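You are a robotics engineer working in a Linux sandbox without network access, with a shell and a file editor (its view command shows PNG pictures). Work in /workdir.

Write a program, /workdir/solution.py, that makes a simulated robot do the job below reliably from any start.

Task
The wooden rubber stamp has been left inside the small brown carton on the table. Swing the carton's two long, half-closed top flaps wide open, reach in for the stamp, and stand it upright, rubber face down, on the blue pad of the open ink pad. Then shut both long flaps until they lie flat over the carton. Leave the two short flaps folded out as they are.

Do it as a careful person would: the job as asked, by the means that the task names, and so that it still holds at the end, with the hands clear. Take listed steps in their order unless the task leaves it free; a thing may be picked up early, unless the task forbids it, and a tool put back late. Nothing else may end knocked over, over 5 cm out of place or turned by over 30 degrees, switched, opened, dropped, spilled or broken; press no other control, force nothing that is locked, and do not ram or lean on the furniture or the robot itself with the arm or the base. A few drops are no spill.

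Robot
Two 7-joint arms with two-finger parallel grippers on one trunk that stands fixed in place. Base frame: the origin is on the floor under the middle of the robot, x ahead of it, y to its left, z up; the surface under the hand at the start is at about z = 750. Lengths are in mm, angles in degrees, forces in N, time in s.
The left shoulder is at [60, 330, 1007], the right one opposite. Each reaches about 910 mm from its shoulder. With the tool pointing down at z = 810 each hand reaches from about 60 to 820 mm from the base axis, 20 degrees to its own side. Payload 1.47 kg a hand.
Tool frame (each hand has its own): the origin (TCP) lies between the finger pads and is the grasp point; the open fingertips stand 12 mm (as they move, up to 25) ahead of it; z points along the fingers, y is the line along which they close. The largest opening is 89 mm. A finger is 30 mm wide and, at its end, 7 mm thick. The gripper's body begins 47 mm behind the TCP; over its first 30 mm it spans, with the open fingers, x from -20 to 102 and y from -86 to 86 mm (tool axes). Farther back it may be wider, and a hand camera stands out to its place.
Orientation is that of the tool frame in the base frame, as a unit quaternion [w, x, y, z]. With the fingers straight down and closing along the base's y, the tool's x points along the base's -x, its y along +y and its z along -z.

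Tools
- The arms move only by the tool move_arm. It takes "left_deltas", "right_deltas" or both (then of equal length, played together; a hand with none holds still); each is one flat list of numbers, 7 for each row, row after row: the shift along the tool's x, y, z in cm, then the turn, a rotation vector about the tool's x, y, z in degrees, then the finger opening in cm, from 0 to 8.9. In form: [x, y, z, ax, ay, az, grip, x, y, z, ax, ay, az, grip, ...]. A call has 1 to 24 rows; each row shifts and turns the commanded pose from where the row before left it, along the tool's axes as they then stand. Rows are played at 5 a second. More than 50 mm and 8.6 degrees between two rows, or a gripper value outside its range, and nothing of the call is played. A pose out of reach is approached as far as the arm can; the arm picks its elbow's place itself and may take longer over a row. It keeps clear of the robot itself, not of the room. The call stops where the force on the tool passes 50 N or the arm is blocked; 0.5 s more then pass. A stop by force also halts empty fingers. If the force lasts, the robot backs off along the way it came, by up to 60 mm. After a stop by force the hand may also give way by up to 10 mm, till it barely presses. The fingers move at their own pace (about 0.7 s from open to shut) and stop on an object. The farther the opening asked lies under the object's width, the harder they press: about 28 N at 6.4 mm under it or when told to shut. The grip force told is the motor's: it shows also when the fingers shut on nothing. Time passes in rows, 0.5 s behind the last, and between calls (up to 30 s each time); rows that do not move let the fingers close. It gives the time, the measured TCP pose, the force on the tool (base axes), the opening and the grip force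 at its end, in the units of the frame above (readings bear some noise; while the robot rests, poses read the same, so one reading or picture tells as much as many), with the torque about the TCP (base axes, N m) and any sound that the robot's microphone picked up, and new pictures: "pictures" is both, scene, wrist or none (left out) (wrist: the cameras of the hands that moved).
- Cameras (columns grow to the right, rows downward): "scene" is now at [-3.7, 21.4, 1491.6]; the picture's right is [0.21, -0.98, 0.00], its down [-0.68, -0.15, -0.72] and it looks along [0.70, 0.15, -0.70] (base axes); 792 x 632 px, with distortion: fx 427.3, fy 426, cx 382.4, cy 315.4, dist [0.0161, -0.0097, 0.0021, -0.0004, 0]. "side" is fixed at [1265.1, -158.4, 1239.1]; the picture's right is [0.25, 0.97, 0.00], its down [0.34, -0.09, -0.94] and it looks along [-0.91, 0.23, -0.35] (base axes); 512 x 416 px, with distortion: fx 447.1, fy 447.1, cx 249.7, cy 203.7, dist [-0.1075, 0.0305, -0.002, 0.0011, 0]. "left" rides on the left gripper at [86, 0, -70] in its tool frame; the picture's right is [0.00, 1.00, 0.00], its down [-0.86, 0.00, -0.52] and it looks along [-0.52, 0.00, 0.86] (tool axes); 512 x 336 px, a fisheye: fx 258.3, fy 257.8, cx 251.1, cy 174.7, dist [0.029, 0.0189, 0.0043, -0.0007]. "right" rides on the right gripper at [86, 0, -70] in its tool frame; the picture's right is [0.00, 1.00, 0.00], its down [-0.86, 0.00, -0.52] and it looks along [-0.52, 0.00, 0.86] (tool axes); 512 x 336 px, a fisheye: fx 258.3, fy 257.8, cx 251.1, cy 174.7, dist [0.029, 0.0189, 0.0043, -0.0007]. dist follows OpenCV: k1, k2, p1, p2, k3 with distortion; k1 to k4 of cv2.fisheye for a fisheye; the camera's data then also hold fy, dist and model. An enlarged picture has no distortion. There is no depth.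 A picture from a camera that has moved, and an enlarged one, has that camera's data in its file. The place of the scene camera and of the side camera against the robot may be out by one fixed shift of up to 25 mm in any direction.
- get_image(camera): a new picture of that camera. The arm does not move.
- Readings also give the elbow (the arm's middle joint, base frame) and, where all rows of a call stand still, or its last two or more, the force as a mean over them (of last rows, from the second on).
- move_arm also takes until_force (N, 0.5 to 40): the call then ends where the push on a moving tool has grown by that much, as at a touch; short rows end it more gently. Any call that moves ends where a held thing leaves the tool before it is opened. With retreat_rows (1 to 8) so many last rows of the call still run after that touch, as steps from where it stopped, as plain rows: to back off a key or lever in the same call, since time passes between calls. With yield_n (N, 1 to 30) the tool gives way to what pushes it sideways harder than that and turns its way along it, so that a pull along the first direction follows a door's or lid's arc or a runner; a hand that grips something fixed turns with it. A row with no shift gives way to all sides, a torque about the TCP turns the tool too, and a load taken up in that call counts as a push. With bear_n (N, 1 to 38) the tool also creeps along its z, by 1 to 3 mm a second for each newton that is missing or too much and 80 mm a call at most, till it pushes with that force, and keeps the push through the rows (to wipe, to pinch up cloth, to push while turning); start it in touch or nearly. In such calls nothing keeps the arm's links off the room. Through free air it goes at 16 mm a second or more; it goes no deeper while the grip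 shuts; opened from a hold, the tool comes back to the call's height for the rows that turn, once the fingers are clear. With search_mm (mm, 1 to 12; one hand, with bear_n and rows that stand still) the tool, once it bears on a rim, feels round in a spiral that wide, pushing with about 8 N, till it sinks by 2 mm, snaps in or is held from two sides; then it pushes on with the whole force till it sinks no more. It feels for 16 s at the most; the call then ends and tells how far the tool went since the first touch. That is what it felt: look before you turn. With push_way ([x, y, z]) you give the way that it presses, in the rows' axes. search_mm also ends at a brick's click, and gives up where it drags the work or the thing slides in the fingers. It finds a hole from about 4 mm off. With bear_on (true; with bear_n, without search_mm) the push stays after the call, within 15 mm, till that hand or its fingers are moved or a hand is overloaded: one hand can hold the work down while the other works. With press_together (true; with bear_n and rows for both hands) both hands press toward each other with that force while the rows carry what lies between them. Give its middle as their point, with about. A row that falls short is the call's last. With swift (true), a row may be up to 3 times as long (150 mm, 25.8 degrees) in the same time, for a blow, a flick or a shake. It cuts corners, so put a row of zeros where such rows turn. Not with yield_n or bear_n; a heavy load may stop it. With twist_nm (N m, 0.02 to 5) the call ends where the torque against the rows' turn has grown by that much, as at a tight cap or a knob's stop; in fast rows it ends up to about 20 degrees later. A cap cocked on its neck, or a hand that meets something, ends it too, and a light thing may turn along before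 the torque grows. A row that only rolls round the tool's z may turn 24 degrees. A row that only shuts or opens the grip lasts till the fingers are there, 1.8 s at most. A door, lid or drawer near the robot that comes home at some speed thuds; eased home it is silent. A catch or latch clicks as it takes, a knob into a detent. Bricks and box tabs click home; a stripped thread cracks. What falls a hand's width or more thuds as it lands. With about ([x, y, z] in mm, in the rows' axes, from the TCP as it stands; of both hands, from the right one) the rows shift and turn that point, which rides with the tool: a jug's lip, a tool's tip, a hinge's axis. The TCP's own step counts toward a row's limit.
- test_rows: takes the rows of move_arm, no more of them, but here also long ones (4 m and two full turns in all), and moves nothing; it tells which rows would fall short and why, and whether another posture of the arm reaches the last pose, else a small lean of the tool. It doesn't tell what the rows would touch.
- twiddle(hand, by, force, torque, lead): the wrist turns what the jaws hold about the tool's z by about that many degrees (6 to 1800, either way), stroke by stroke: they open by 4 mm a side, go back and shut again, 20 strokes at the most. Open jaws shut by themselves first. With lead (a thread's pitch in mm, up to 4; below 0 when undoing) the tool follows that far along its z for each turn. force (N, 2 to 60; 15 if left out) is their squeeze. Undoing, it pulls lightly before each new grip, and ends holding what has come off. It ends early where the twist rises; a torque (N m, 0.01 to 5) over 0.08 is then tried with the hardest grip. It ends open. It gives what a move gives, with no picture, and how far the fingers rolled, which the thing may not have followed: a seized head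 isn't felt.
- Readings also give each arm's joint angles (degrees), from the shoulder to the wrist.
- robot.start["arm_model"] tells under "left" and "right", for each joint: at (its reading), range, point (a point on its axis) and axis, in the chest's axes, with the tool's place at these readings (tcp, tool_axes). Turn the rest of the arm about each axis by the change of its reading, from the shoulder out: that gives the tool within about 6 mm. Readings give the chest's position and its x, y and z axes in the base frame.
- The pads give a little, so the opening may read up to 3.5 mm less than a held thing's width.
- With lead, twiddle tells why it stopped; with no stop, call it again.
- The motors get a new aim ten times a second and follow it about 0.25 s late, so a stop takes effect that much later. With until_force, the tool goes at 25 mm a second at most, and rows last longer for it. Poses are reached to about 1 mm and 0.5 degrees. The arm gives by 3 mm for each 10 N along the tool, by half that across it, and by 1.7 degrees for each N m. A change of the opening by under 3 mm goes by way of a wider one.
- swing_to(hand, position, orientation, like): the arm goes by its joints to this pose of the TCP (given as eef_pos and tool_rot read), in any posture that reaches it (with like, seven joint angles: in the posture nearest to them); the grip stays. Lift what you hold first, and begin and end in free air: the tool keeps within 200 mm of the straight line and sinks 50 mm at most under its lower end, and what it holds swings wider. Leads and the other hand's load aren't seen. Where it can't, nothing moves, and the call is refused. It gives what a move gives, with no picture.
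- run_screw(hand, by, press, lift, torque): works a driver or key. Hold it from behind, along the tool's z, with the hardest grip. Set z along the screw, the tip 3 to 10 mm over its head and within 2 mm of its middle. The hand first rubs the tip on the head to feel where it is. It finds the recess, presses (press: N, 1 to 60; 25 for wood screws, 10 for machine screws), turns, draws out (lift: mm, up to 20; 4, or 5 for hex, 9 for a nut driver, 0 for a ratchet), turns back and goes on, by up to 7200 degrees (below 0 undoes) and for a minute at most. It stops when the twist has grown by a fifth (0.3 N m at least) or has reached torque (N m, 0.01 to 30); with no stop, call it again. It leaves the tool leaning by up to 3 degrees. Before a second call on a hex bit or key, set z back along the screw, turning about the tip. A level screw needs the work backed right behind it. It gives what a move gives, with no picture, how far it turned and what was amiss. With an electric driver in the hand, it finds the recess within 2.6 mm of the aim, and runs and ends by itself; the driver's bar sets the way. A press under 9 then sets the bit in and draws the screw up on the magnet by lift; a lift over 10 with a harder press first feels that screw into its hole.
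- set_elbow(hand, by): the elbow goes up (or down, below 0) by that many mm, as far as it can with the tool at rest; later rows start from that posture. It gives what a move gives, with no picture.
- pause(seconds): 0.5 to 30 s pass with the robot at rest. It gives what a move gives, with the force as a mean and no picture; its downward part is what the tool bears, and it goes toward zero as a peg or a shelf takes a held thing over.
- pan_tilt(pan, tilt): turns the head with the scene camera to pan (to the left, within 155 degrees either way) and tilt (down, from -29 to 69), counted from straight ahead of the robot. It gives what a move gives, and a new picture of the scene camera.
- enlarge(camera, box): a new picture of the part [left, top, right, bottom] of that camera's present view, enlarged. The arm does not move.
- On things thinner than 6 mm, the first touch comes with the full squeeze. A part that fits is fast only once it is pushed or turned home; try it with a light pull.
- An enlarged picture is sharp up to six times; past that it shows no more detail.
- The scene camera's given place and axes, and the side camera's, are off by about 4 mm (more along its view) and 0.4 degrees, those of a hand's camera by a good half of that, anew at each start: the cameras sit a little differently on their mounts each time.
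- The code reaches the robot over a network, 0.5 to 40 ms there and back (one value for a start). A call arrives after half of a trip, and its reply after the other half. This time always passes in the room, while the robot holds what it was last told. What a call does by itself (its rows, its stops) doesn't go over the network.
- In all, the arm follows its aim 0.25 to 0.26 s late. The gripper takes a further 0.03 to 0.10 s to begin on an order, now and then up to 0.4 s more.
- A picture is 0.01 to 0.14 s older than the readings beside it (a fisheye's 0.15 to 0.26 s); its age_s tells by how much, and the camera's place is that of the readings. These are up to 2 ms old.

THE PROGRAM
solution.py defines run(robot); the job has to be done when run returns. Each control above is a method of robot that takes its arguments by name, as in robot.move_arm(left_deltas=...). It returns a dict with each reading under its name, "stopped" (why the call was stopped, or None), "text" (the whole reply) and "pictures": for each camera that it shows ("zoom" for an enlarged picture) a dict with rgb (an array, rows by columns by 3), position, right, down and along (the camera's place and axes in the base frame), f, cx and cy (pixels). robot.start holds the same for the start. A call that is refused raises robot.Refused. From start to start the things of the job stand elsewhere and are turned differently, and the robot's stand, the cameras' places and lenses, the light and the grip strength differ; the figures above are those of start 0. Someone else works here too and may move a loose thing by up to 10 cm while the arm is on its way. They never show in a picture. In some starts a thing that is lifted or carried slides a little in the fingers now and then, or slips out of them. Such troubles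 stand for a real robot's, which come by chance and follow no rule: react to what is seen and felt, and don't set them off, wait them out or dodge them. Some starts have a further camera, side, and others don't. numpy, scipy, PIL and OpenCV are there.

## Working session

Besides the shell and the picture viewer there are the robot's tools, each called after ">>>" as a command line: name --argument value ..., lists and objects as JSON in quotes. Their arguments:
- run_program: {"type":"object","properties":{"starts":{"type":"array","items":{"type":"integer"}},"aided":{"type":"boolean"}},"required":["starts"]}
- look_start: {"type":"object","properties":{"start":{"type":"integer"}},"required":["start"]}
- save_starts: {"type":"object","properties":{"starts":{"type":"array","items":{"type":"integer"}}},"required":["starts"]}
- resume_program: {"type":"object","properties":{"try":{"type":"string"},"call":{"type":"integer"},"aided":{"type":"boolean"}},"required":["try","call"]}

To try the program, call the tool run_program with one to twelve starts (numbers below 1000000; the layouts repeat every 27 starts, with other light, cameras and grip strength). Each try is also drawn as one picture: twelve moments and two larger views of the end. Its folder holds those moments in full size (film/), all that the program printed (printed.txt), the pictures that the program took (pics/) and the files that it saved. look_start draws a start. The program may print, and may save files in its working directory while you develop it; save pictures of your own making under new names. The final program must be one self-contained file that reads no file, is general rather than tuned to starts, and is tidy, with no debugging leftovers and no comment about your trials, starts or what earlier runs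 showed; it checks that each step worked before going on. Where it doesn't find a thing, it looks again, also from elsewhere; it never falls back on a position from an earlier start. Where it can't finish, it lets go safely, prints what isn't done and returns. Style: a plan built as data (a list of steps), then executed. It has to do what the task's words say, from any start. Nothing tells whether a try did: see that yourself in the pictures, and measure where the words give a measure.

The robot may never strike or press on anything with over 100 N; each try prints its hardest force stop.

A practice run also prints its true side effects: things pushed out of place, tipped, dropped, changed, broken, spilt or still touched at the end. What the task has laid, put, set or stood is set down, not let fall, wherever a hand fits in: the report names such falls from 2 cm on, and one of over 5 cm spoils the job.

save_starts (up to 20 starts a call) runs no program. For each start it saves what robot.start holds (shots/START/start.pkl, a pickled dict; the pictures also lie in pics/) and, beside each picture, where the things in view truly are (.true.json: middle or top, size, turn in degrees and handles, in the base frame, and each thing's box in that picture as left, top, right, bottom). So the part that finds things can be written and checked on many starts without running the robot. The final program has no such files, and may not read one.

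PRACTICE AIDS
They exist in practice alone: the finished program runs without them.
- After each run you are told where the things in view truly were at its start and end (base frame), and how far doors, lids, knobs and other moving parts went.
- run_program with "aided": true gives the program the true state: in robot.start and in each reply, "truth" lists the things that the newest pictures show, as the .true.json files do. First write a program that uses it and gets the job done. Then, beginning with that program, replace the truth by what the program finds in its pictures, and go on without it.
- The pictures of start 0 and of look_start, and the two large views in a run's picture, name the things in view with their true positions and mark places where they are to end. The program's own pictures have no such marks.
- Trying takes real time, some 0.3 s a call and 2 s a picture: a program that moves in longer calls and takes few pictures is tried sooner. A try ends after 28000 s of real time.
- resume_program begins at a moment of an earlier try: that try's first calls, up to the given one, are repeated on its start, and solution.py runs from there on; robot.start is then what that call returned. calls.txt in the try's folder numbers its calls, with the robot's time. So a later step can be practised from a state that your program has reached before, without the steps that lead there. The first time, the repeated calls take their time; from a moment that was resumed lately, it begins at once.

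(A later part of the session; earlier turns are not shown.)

View /workdir/runs/037_start735981/film.png

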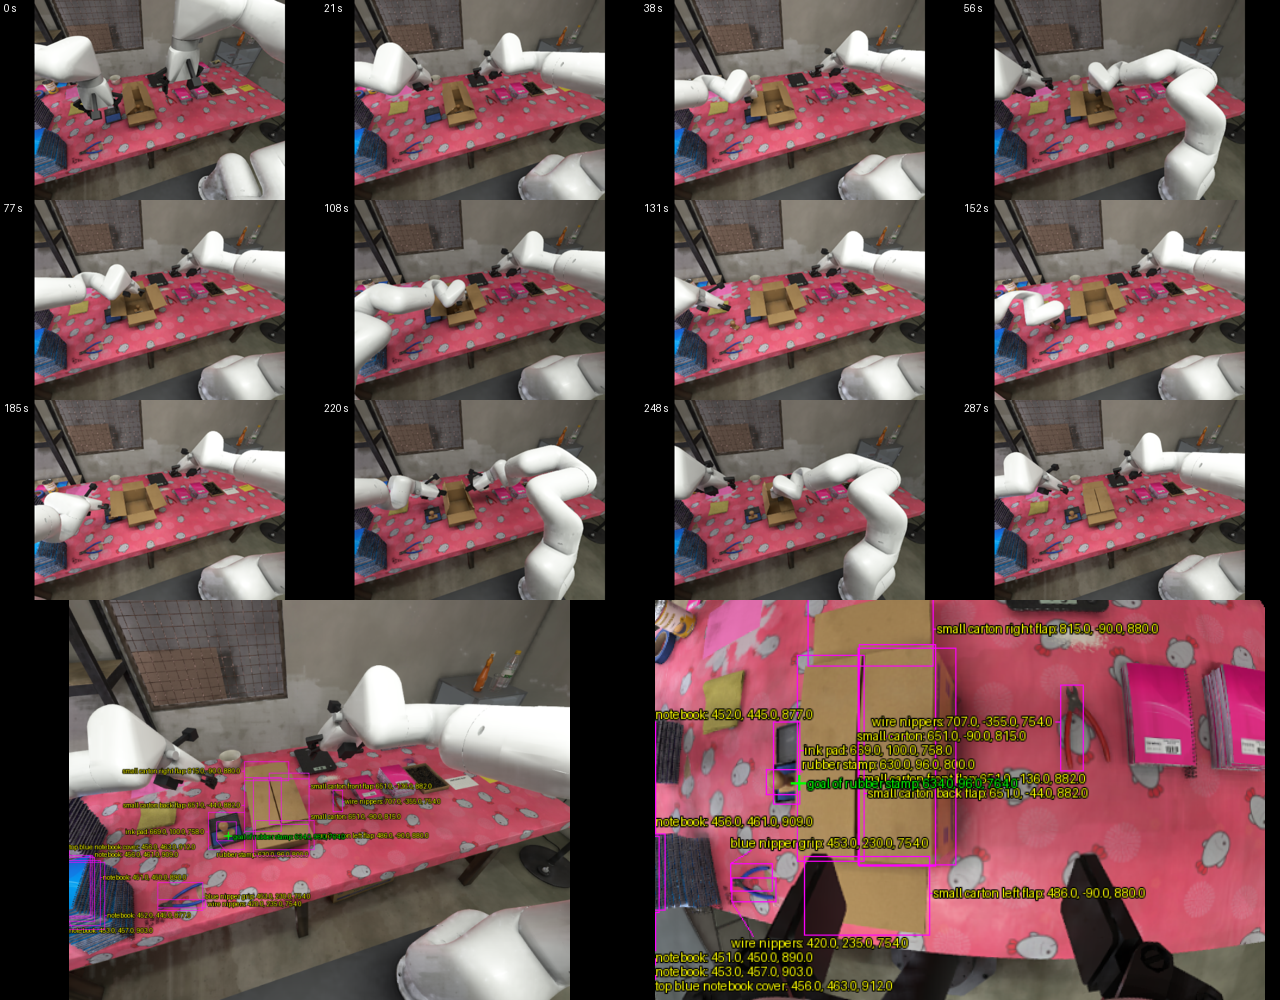

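>>> run_program --starts '[272612,793045,131558,419771,17770,582281,523188]'

```text
start 272612: the program ran to its end; ended at 221 s after 148 calls; force stops 0; side effects: none; picture: runs/038_start272612/film.png
truly, at the start (base frame, mm): small carton front flap middle [600.0, -199.0, 911.0], turned to 42.0 degrees (shut 0.0, open 170.0); small carton back flap middle [600.0, -81.0, 911.0], turned to 42.0 degrees (shut 0.0, open 170.0); rubber stamp middle [600.0, -140.0, 790.0], turned -90.0 degrees; ink pad top [773.0, 171.0, 764.0], turned 149.0 degrees; small carton left flap middle [435.0, -140.0, 880.0], turned to 170.0 degrees (shut 0.0, open 170.0); top blue notebook cover middle [406.0, 413.0, 912.0], turned to -0.0 degrees (shut 0.0, open 178.0); notebook middle [406.0, 411.0, 909.0], turned -86.0 degrees; notebook middle [403.0, 407.0, 903.0], turned -87.0 degrees; notebook middle [398.0, 405.0, 896.0], turned -86.0 degrees; notebook middle [401.0, 400.0, 890.0], turned -86.0 degrees; notebook middle [401.0, 398.0, 883.0], turned -85.0 degrees; notebook middle [402.0, 395.0, 877.0], turned -85.0 degrees; notebook middle [403.0, 394.0, 870.0], turned -86.0 degrees; notebook middle [401.0, 390.0, 864.0], turned -86.0 degrees; notebook middle [403.0, 389.0, 857.0], turned -85.0 degrees; notebook middle [400.0, 384.0, 851.0], turned -85.0 degrees
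truly, at the end (base frame, mm): small carton front flap middle [600.0, -185.0, 882.0], turned to -0.0 degrees (shut 0.0, open 170.0); small carton back flap middle [601.0, -93.0, 882.0], turned to -0.0 degrees (shut 0.0, open 170.0); rubber stamp middle [773.0, 170.0, 800.0], turned -35.0 degrees; ink pad top [774.0, 171.0, 764.0], turned 150.0 degrees; small carton left flap middle [436.0, -139.0, 880.0], turned to 170.0 degrees (shut 0.0, open 170.0); ink pad middle [755.0, 140.0, 758.0], turned 150.0 degrees; duster middle [768.0, 303.0, 754.0]; small carton middle [600.0, -139.0, 815.0], turned 0.0 degrees; small carton right flap middle [765.0, -140.0, 880.0], turned to 170.0 degrees (shut 0.0, open 170.0); notebook middle [674.0, 523.0, 948.0], turned -93.0 degrees; top purple notebook cover middle [674.0, 525.0, 951.0], turned to -0.0 degrees (shut 0.0, open 178.0); notebook middle [675.0, 524.0, 935.0], turned -91.0 degrees; wire nippers middle [657.0, -405.0, 754.0], turned 180.0 degrees; notebook middle [677.0, 523.0, 922.0], turned -93.0 degrees; notebook middle [673.0, 520.0, 909.0], turned -91.0 degrees; notebook middle [674.0, 533.0, 942.0], turned 87.0 degrees
truly, parts that move: small carton front flap turns from 0 (shut) to 170 (open) degrees: 42 at the start, -0 to 165.3 on the way, -0 at the end; small carton back flap turns from 0 (shut) to 170 (open) degrees: 42 at the start, -0 to 167.5 on the way, -0 at the end; small carton left flap turns from 0 (shut) to 170 (open) degrees: 170 at the start, 170 to 170 on the way, 170 at the end; top blue notebook cover turns from 0 (shut) to 178 (open) degrees: -0 at the start, -0 to -0 on the way, -0 at the end; small carton right flap turns from 0 (shut) to 170 (open) degrees: 170 at the start, 170 to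 170 on the way, 170 at the end; red nipper grip turns from 22 (shut) to 0 (open) degrees: 22 at the start, 22 to 22 on the way, 22 at the end; blue nipper grip turns from 22 (shut) to 0 (open) degrees: 22 at the start, 22 to 22 on the way, 22 at the end; top pink notebook cover turns from 0 (shut) to 178 (open) degrees: -0 at the start, -0 to -0 on the way, -0 at the end
Done.

start 793045: the program ran to its end; ended at 420 s after 236 calls; force stops 0; side effects: none; picture: runs/038_start793045/film.png
truly, at the start (base frame, mm): small carton front flap middle [600.0, -99.0, 911.0], turned to 42.0 degrees (shut 0.0, open 170.0); small carton back flap middle [600.0, 19.0, 911.0], turned to 42.0 degrees (shut 0.0, open 170.0); rubber stamp middle [600.0, -40.0, 790.0], turned -90.0 degrees; ink pad top [680.0, 250.0, 764.0], turned -118.0 degrees; small carton left flap middle [435.0, -40.0, 880.0], turned to 170.0 degrees (shut 0.0, open 170.0); small carton middle [600.0, -40.0, 815.0], turned 0.0 degrees; wire nippers middle [370.0, 285.0, 754.0], turned -94.0 degrees; blue nipper grip middle [404.0, 280.0, 754.0], turned to 22.0 degrees (shut 22.0, open 0.0); top blue notebook cover middle [406.0, 513.0, 912.0], turned to -0.0 degrees (shut 0.0, open 178.0); notebook middle [406.0, 511.0, 909.0], turned -86.0 degrees; notebook middle [403.0, 507.0, 903.0], turned -87.0 degrees; notebook middle [398.0, 505.0, 896.0], turned -86.0 degrees; notebook middle [401.0, 500.0, 890.0], turned -86.0 degrees
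truly, at the end (base frame, mm): small carton front flap middle [599.0, -86.0, 882.0], turned to -0.0 degrees (shut 0.0, open 170.0); small carton back flap middle [600.0, 6.0, 882.0], turned to -0.0 degrees (shut 0.0, open 170.0); rubber stamp middle [679.0, 247.0, 800.0], turned -117.0 degrees; ink pad top [682.0, 249.0, 764.0], turned -118.0 degrees; small carton left flap middle [435.0, -39.0, 880.0], turned to 170.0 degrees (shut 0.0, open 170.0); ink pad middle [714.0, 232.0, 758.0], turned -118.0 degrees; small carton middle [600.0, -40.0, 815.0], turned 0.0 degrees; small carton right flap middle [764.0, -41.0, 880.0], turned to 170.0 degrees (shut 0.0, open 170.0); duster middle [768.0, 403.0, 754.0]; blue nipper grip middle [404.0, 280.0, 754.0], turned to 22.0 degrees (shut 22.0, open 0.0); wire nippers middle [657.0, -305.0, 754.0], turned 180.0 degrees; notebook middle [406.0, 511.0, 909.0], turned -86.0 degrees; top blue notebook cover middle [406.0, 513.0, 912.0], turned to -0.0 degrees (shut 0.0, open 178.0); notebook middle [403.0, 507.0, 903.0], turned -87.0 degrees; notebook middle [401.0, 500.0, 890.0], turned -86.0 degrees; notebook middle [402.0, 495.0, 877.0], turned -85.0 degrees
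truly, parts that move: small carton front flap turns from 0 (shut) to 170 (open) degrees: 42 at the start, -0 to 166.5 on the way, -0 at the end; small carton back flap turns from 0 (shut) to 170 (open) degrees: 42 at the start, -0 to 166.2 on the way, -0 at the end; small carton left flap turns from 0 (shut) to 170 (open) degrees: 170 at the start, 170 to 170 on the way, 170 at the end; blue nipper grip turns from 22 (shut) to 0 (open) degrees: 22 at the start, 22 to 22 on the way, 22 at the end; top blue notebook cover turns from 0 (shut) to 178 (open) degrees: -0 at the start, -0 to -0 on the way, -0 at the end; small carton right flap turns from 0 (shut) to 170 (open) degrees: 170 at the start, 170 to 170 on the way, 170 at the end; red nipper grip turns from 22 (shut) to 0 (open) degrees: 22 at the start, 22 to 22 on the way, 22 at the end; top pink notebook cover turns from 0 (shut) to 178 (open) degrees: -0 at the start, -0 to -0 on the way, -0 at the end
stand the stamp on the ink pad: the stamp has slipped out
Done.

start 131558: the program ran to its end; ended at 225 s after 152 calls; force stops 0; side effects: none; picture: runs/038_start131558/film.png
truly, at the start (base frame, mm): small carton front flap middle [650.0, -149.0, 911.0], turned to 42.0 degrees (shut 0.0, open 170.0); small carton back flap middle [650.0, -31.0, 911.0], turned to 42.0 degrees (shut 0.0, open 170.0); rubber stamp middle [650.0, -90.0, 790.0], turned -90.0 degrees; ink pad top [576.0, 206.0, 764.0], turned -23.0 degrees; small carton left flap middle [485.0, -90.0, 880.0], turned to 170.0 degrees (shut 0.0, open 170.0); wire nippers middle [420.0, 235.0, 754.0], turned -94.0 degrees; blue nipper grip middle [454.0, 230.0, 754.0], turned to 22.0 degrees (shut 22.0,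 open 0.0); wire offcut middle [388.0, 295.0, 754.0], turned -80.0 degrees; wire offcut middle [390.0, 322.0, 754.0], turned -70.0 degrees; notebook middle [451.0, 450.0, 890.0], turned -86.0 degrees; notebook middle [453.0, 457.0, 903.0], turned -87.0 degrees; notebook middle [448.0, 455.0, 896.0], turned -86.0 degrees; notebook middle [456.0, 461.0, 909.0], turned -86.0 degrees; top blue notebook cover middle [456.0, 463.0, 912.0], turned to -0.0 degrees (shut 0.0, open 178.0); notebook middle [451.0, 448.0, 883.0], turned -85.0 degrees; notebook middle [452.0, 445.0, 877.0], turned -85.0 degrees
truly, at the end (base frame, mm): small carton front flap middle [650.0, -139.0, 882.0], turned to -0.0 degrees (shut 0.0, open 170.0); small carton back flap middle [650.0, -47.0, 882.0], turned to -0.0 degrees (shut 0.0, open 170.0); rubber stamp middle [579.0, 201.0, 800.0], turned -21.0 degrees; ink pad top [576.0, 207.0, 764.0], turned -23.0 degrees; small carton left flap middle [485.0, -94.0, 880.0], turned to 170.0 degrees (shut 0.0, open 170.0); ink pad middle [590.0, 240.0, 758.0], turned -23.0 degrees; blue nipper grip middle [454.0, 230.0, 754.0], turned to 22.0 degrees (shut 22.0, open 0.0); notebook middle [456.0, 461.0, 909.0], turned -86.0 degrees; top blue notebook cover middle [456.0, 463.0, 912.0], turned to -0.0 degrees (shut 0.0, open 178.0); notebook middle [453.0, 457.0, 903.0], turned -87.0 degrees; notebook middle [451.0, 450.0, 890.0], turned -86.0 degrees; notebook middle [448.0, 455.0, 896.0], turned -86.0 degrees; notebook middle [451.0, 448.0, 883.0], turned -85.0 degrees; notebook middle [452.0, 445.0, 877.0], turned -85.0 degrees; notebook middle [453.0, 444.0, 870.0], turned -86.0 degrees; notebook middle [451.0, 440.0, 864.0], turned -86.0 degrees
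truly, parts that move: small carton front flap turns from 0 (shut) to 170 (open) degrees: 42 at the start, -0 to 166.5 on the way, -0 at the end; small carton back flap turns from 0 (shut) to 170 (open) degrees: 42 at the start, -0 to 166.6 on the way, -0 at the end; small carton left flap turns from 0 (shut) to 170 (open) degrees: 170 at the start, 170 to 170 on the way, 170 at the end; blue nipper grip turns from 22 (shut) to 0 (open) degrees: 22 at the start, 22 to 22 on the way, 22 at the end; top blue notebook cover turns from 0 (shut) to 178 (open) degrees: -0 at the start, -0 to -0 on the way, -0 at the end; small carton right flap turns from 0 (shut) to 170 (open) degrees: 170 at the start, 170 to 170 on the way, 170 at the end; red nipper grip turns from 22 (shut) to 0 (open) degrees: 22 at the start, 22 to 22 on the way, 22 at the end; top pink notebook cover turns from 0 (shut) to 178 (open) degrees: -0 at the start, -0 to -0 on the way, -0 at the end
Done.

start 419771: the program ran to its end; ended at 216 s after 148 calls; force stops 0; side effects: none; picture: runs/038_start419771/film.png
truly, at the start (base frame, mm): small carton front flap middle [600.0, -149.0, 911.0], turned to 42.0 degrees (shut 0.0, open 170.0); small carton back flap middle [600.0, -31.0, 911.0], turned to 42.0 degrees (shut 0.0, open 170.0); rubber stamp middle [600.0, -90.0, 790.0], turned -90.0 degrees; ink pad top [511.0, 247.0, 764.0], turned -117.0 degrees; small carton left flap middle [435.0, -90.0, 880.0], turned to 170.0 degrees (shut 0.0, open 170.0); wire nippers middle [370.0, 235.0, 754.0], turned -94.0 degrees; blue nipper grip middle [404.0, 230.0, 754.0], turned to 22.0 degrees (shut 22.0, open 0.0); ink pad middle [543.0, 231.0, 758.0], turned -117.0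 degrees; small carton middle [600.0, -90.0, 815.0], turned 0.0 degrees; wire offcut middle [338.0, 295.0, 754.0], turned -80.0 degrees; notebook middle [403.0, 457.0, 903.0], turned -87.0 degrees; notebook middle [406.0, 461.0, 909.0], turned -86.0 degrees; top blue notebook cover middle [406.0, 463.0, 912.0], turned to -0.0 degrees (shut 0.0, open 178.0); notebook middle [401.0, 450.0, 890.0], turned -86.0 degrees; notebook middle [398.0, 455.0, 896.0], turned -86.0 degrees; notebook middle [401.0, 448.0, 883.0], turned -85.0 degrees
truly, at the end (base frame, mm): small carton front flap middle [599.0, -137.0, 882.0], turned to -0.0 degrees (shut 0.0, open 170.0); small carton back flap middle [599.0, -45.0, 882.0], turned to -0.0 degrees (shut 0.0, open 170.0); rubber stamp middle [511.0, 243.0, 800.0], turned -116.0 degrees; ink pad top [511.0, 247.0, 764.0], turned -117.0 degrees; small carton left flap middle [434.0, -92.0, 880.0], turned to 170.0 degrees (shut 0.0, open 170.0); top blue notebook cover middle [406.0, 463.0, 912.0], turned to -0.0 degrees (shut 0.0, open 178.0); notebook middle [406.0, 461.0, 909.0], turned -86.0 degrees; notebook middle [403.0, 457.0, 903.0], turned -87.0 degrees; notebook middle [401.0, 450.0, 890.0], turned -86.0 degrees; notebook middle [398.0, 455.0, 896.0], turned -86.0 degrees; notebook middle [401.0, 448.0, 883.0], turned -85.0 degrees; notebook middle [402.0, 445.0, 877.0], turned -85.0 degrees; notebook middle [403.0, 444.0, 870.0], turned -86.0 degrees; ink pad middle [543.0, 231.0, 758.0], turned -117.0 degrees; notebook middle [401.0, 440.0, 864.0], turned -86.0 degrees; notebook middle [403.0, 439.0, 857.0], turned -85.0 degrees
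truly, parts that move: small carton front flap turns from 0 (shut) to 170 (open) degrees: 42 at the start, -0 to 166.2 on the way, -0 at the end; small carton back flap turns from 0 (shut) to 170 (open) degrees: 42 at the start, -0 to 168.4 on the way, -0 at the end; small carton left flap turns from 0 (shut) to 170 (open) degrees: 170 at the start, 170 to 170 on the way, 170 at the end; blue nipper grip turns from 22 (shut) to 0 (open) degrees: 22 at the start, 22 to 22 on the way, 22 at the end; top blue notebook cover turns from 0 (shut) to 178 (open) degrees: -0 at the start, -0 to -0 on the way, -0 at the end; small carton right flap turns from 0 (shut) to 170 (open) degrees: 170 at the start, 170 to 170 on the way, 170 at the end; red nipper grip turns from 22 (shut) to 0 (open) degrees: 22 at the start, 22 to 22 on the way, 22 at the end; top pink notebook cover turns from 0 (shut) to 178 (open) degrees: -0 at the start, -0 to -0 on the way, -0 at the end
Done.

start 17770: the program ran to its end; ended at 219 s after 147 calls; force stops 0; side effects: none; picture: runs/038_start17770/film.png
truly, at the start (base frame, mm): small carton front flap middle [650.0, -149.0, 911.0], turned to 42.0 degrees (shut 0.0, open 170.0); small carton back flap middle [650.0, -31.0, 911.0], turned to 42.0 degrees (shut 0.0, open 170.0); rubber stamp middle [650.0, -90.0, 790.0], turned -90.0 degrees; ink pad top [623.0, 218.0, 764.0], turned -82.0 degrees; small carton left flap middle [485.0, -90.0, 880.0], turned to 170.0 degrees (shut 0.0, open 170.0); wire nippers middle [420.0, 235.0, 754.0], turned -94.0 degrees; blue nipper grip middle [453.0, 230.0, 754.0], turned to 22.0 degrees (shut 22.0, open 0.0); top blue notebook cover middle [456.0, 463.0, 912.0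], turned to -0.0 degrees (shut 0.0, open 178.0); notebook middle [456.0, 461.0, 909.0], turned -86.0 degrees; notebook middle [453.0, 457.0, 903.0], turned -87.0 degrees; notebook middle [448.0, 455.0, 896.0], turned -86.0 degrees; notebook middle [451.0, 450.0, 890.0], turned -86.0 degrees; notebook middle [451.0, 448.0, 883.0], turned -85.0 degrees; notebook middle [452.0, 445.0, 877.0], turned -85.0 degrees; notebook middle [453.0, 444.0, 870.0], turned -86.0 degrees; notebook middle [450.0, 440.0, 864.0], turned -86.0 degrees
truly, at the end (base frame, mm): small carton front flap middle [650.0, -138.0, 882.0], turned to -0.0 degrees (shut 0.0, open 170.0); small carton back flap middle [650.0, -46.0, 882.0], turned to -0.0 degrees (shut 0.0, open 170.0); rubber stamp middle [622.0, 215.0, 800.0], turned -82.0 degrees; ink pad top [623.0, 218.0, 764.0], turned -82.0 degrees; small carton left flap middle [485.0, -93.0, 880.0], turned to 170.0 degrees (shut 0.0, open 170.0); ink pad middle [659.0, 223.0, 758.0], turned -82.0 degrees; notebook middle [456.0, 461.0, 909.0], turned -86.0 degrees; top blue notebook cover middle [456.0, 463.0, 912.0], turned to -0.0 degrees (shut 0.0, open 178.0); notebook middle [453.0, 457.0, 903.0], turned -87.0 degrees; notebook middle [451.0, 450.0, 890.0], turned -86.0 degrees; notebook middle [448.0, 455.0, 896.0], turned -86.0 degrees; notebook middle [451.0, 448.0, 883.0], turned -85.0 degrees; notebook middle [452.0, 445.0, 877.0], turned -85.0 degrees; notebook middle [453.0, 444.0, 870.0], turned -86.0 degrees; notebook middle [450.0, 440.0, 864.0], turned -86.0 degrees; blue nipper grip middle [453.0, 230.0, 754.0], turned to 22.0 degrees (shut 22.0, open 0.0)
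truly, parts that move: small carton front flap turns from 0 (shut) to 170 (open) degrees: 42 at the start, -0 to 165.7 on the way, -0 at the end; small carton back flap turns from 0 (shut) to 170 (open) degrees: 42 at the start, -0 to 166.6 on the way, -0 at the end; small carton left flap turns from 0 (shut) to 170 (open) degrees: 170 at the start, 170 to 170 on the way, 170 at the end; blue nipper grip turns from 22 (shut) to 0 (open) degrees: 22 at the start, 22 to 22 on the way, 22 at the end; top blue notebook cover turns from 0 (shut) to 178 (open) degrees: -0 at the start, -0 to -0 on the way, -0 at the end; small carton right flap turns from 0 (shut) to 170 (open) degrees: 170 at the start, 170 to 170 on the way, 170 at the end; red nipper grip turns from 22 (shut) to 0 (open) degrees: 22 at the start, 22 to 22 on the way, 22 at the end; top pink notebook cover turns from 0 (shut) to 178 (open) degrees: -0 at the start, -0 to -0 on the way, -0 at the end
Done.

start 582281: the program ran to its end; ended at 219 s after 150 calls; force stops 0; side effects: none; picture: runs/038_start582281/film.png
truly, at the start (base frame, mm): small carton front flap middle [650.0, -99.0, 911.0], turned to 42.0 degrees (shut 0.0, open 170.0); small carton back flap middle [650.0, 19.0, 911.0], turned to 42.0 degrees (shut 0.0, open 170.0); rubber stamp middle [650.0, -40.0, 790.0], turned -90.0 degrees; ink pad top [658.0, 192.0, 764.0], turned 17.0 degrees; small carton left flap middle [485.0, -40.0, 880.0], turned to 170.0 degrees (shut 0.0, open 170.0); wire nippers middle [420.0, 285.0, 754.0], turned -94.0 degrees; blue nipper grip middle [454.0, 280.0, 754.0], turned to 22.0 degrees (shut 22.0, open 0.0)
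truly, at the end (base frame, mm): small carton front flap middle [650.0, -86.0, 882.0], turned to -0.0 degrees (shut 0.0, open 170.0); small carton back flap middle [650.0, 6.0, 882.0], turned to -0.0 degrees (shut 0.0, open 170.0); rubber stamp middle [662.0, 197.0, 800.0], turned -163.0 degrees; ink pad top [658.0, 192.0, 764.0], turned 17.0 degrees; small carton left flap middle [485.0, -40.0, 880.0], turned to 170.0 degrees (shut 0.0, open 170.0); ink pad middle [647.0, 226.0, 758.0], turned 17.0 degrees; small carton right flap middle [815.0, -40.0, 880.0], turned to 170.0 degrees (shut 0.0, open 170.0); small carton middle [650.0, -40.0, 815.0], turned 0.0 degrees; blue nipper grip middle [454.0, 280.0, 754.0], turned to 22.0 degrees (shut 22.0, open 0.0); wire nippers middle [420.0, 285.0, 754.0], turned -94.0 degrees; wire nippers middle [707.0, -305.0, 754.0], turned 180.0 degrees; notebook middle [456.0, 511.0, 909.0], turned -86.0 degrees; top blue notebook cover middle [456.0, 513.0, 912.0], turned to -0.0 degrees (shut 0.0, open 178.0); notebook middle [453.0, 507.0, 903.0], turned -87.0 degrees; notebook middle [451.0, 500.0, 890.0], turned -86.0 degrees; notebook middle [452.0, 495.0, 877.0], turned -85.0 degrees
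truly, parts that move: small carton front flap turns from 0 (shut) to 170 (open) degrees: 42 at the start, -0 to 165.8 on the way, -0 at the end; small carton back flap turns from 0 (shut) to 170 (open) degrees: 42 at the start, -0 to 165.2 on the way, -0 at the end; small carton left flap turns from 0 (shut) to 170 (open) degrees: 170 at the start, 170 to 170 on the way, 170 at the end; blue nipper grip turns from 22 (shut) to 0 (open) degrees: 22 at the start, 22 to 22 on the way, 22 at the end; top blue notebook cover turns from 0 (shut) to 178 (open) degrees: -0 at the start, -0 to -0 on the way, -0 at the end; small carton right flap turns from 0 (shut) to 170 (open) degrees: 170 at the start, 170 to 170 on the way, 170 at the end; red nipper grip turns from 22 (shut) to 0 (open) degrees: 22 at the start, 22 to 22 on the way, 22 at the end; top pink notebook cover turns from 0 (shut) to 178 (open) degrees: -0 at the start, -0 to -0 on the way, -0 at the end
Done.

start 523188: the program ran to its end; ended at 286 s after 178 calls; force stops 0; side effects: none; picture: runs/038_start523188/film.png
truly, at the start (base frame, mm): small carton front flap middle [600.0, -99.0, 911.0], turned to 42.0 degrees (shut 0.0, open 170.0); small carton back flap middle [600.0, 19.0, 911.0], turned to 42.0 degrees (shut 0.0, open 170.0); rubber stamp middle [600.0, -40.0, 790.0], turned -90.0 degrees; ink pad top [742.0, 135.0, 764.0], turned 62.0 degrees; small carton left flap middle [435.0, -40.0, 880.0], turned to 170.0 degrees (shut 0.0, open 170.0); wire nippers middle [370.0, 285.0, 754.0], turned -94.0 degrees; blue nipper grip middle [404.0, 280.0, 754.0], turned to 22.0 degrees (shut 22.0, open 0.0); small carton middle [600.0, -40.0, 815.0], turned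 0.0 degrees; wire offcut middle [338.0, 345.0, 754.0], turned -80.0 degrees
truly, at the end (base frame, mm): small carton front flap middle [600.0, -87.0, 882.0], turned to -0.0 degrees (shut 0.0, open 170.0); small carton back flap middle [600.0, 5.0, 882.0], turned to -0.0 degrees (shut 0.0, open 170.0); rubber stamp middle [744.0, 133.0, 800.0], turned -122.0 degrees; ink pad top [742.0, 135.0, 764.0], turned 62.0 degrees; small carton right flap middle [765.0, -42.0, 880.0], turned to 170.0 degrees (shut 0.0, open 170.0); small carton left flap middle [435.0, -41.0, 880.0], turned to 170.0 degrees (shut 0.0, open 170.0); ink pad middle [711.0, 152.0, 758.0], turned 62.0 degrees; small carton middle [600.0, -41.0, 815.0], turned 0.0 degrees; wire nippers middle [657.0, -305.0, 754.0], turned 180.0 degrees; red nipper grip middle [654.0, -339.0, 754.0], turned to 22.0 degrees (shut 22.0, open 0.0); duster middle [768.0, 403.0, 754.0]; top pink notebook cover middle [675.0, -439.0, 783.0], turned to -0.0 degrees (shut 0.0, open 178.0); notebook middle [665.0, -441.0, 780.0], turned -90.0 degrees; notebook middle [666.0, -443.0, 773.0], turned -89.0 degrees; scrap tub middle [1040.0, 100.0, 779.0], turned -90.0 degrees; notebook middle [666.0, -442.0, 766.0], turned -90.0 degrees
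truly, parts that move: small carton front flap turns from 0 (shut) to 170 (open) degrees: 42 at the start, -0 to 166.1 on the way, -0 at the end; small carton back flap turns from 0 (shut) to 170 (open) degrees: 42 at the start, -0 to 167 on the way, -0 at the end; small carton left flap turns from 0 (shut) to 170 (open) degrees: 170 at the start, 170 to 170 on the way, 170 at the end; blue nipper grip turns from 22 (shut) to 0 (open) degrees: 22 at the start, 22 to 22 on the way, 22 at the end; top blue notebook cover turns from 0 (shut) to 178 (open) degrees: -0 at the start, -0 to -0 on the way, -0 at the end; small carton right flap turns from 0 (shut) to 170 (open) degrees: 170 at the start, 170 to 170 on the way, 170 at the end; red nipper grip turns from 22 (shut) to 0 (open) degrees: 22 at the start, 22 to 22 on the way, 22 at the end; top pink notebook cover turns from 0 (shut) to 178 (open) degrees: -0 at the start, -0 to -0 on the way, -0 at the end
Done.
```

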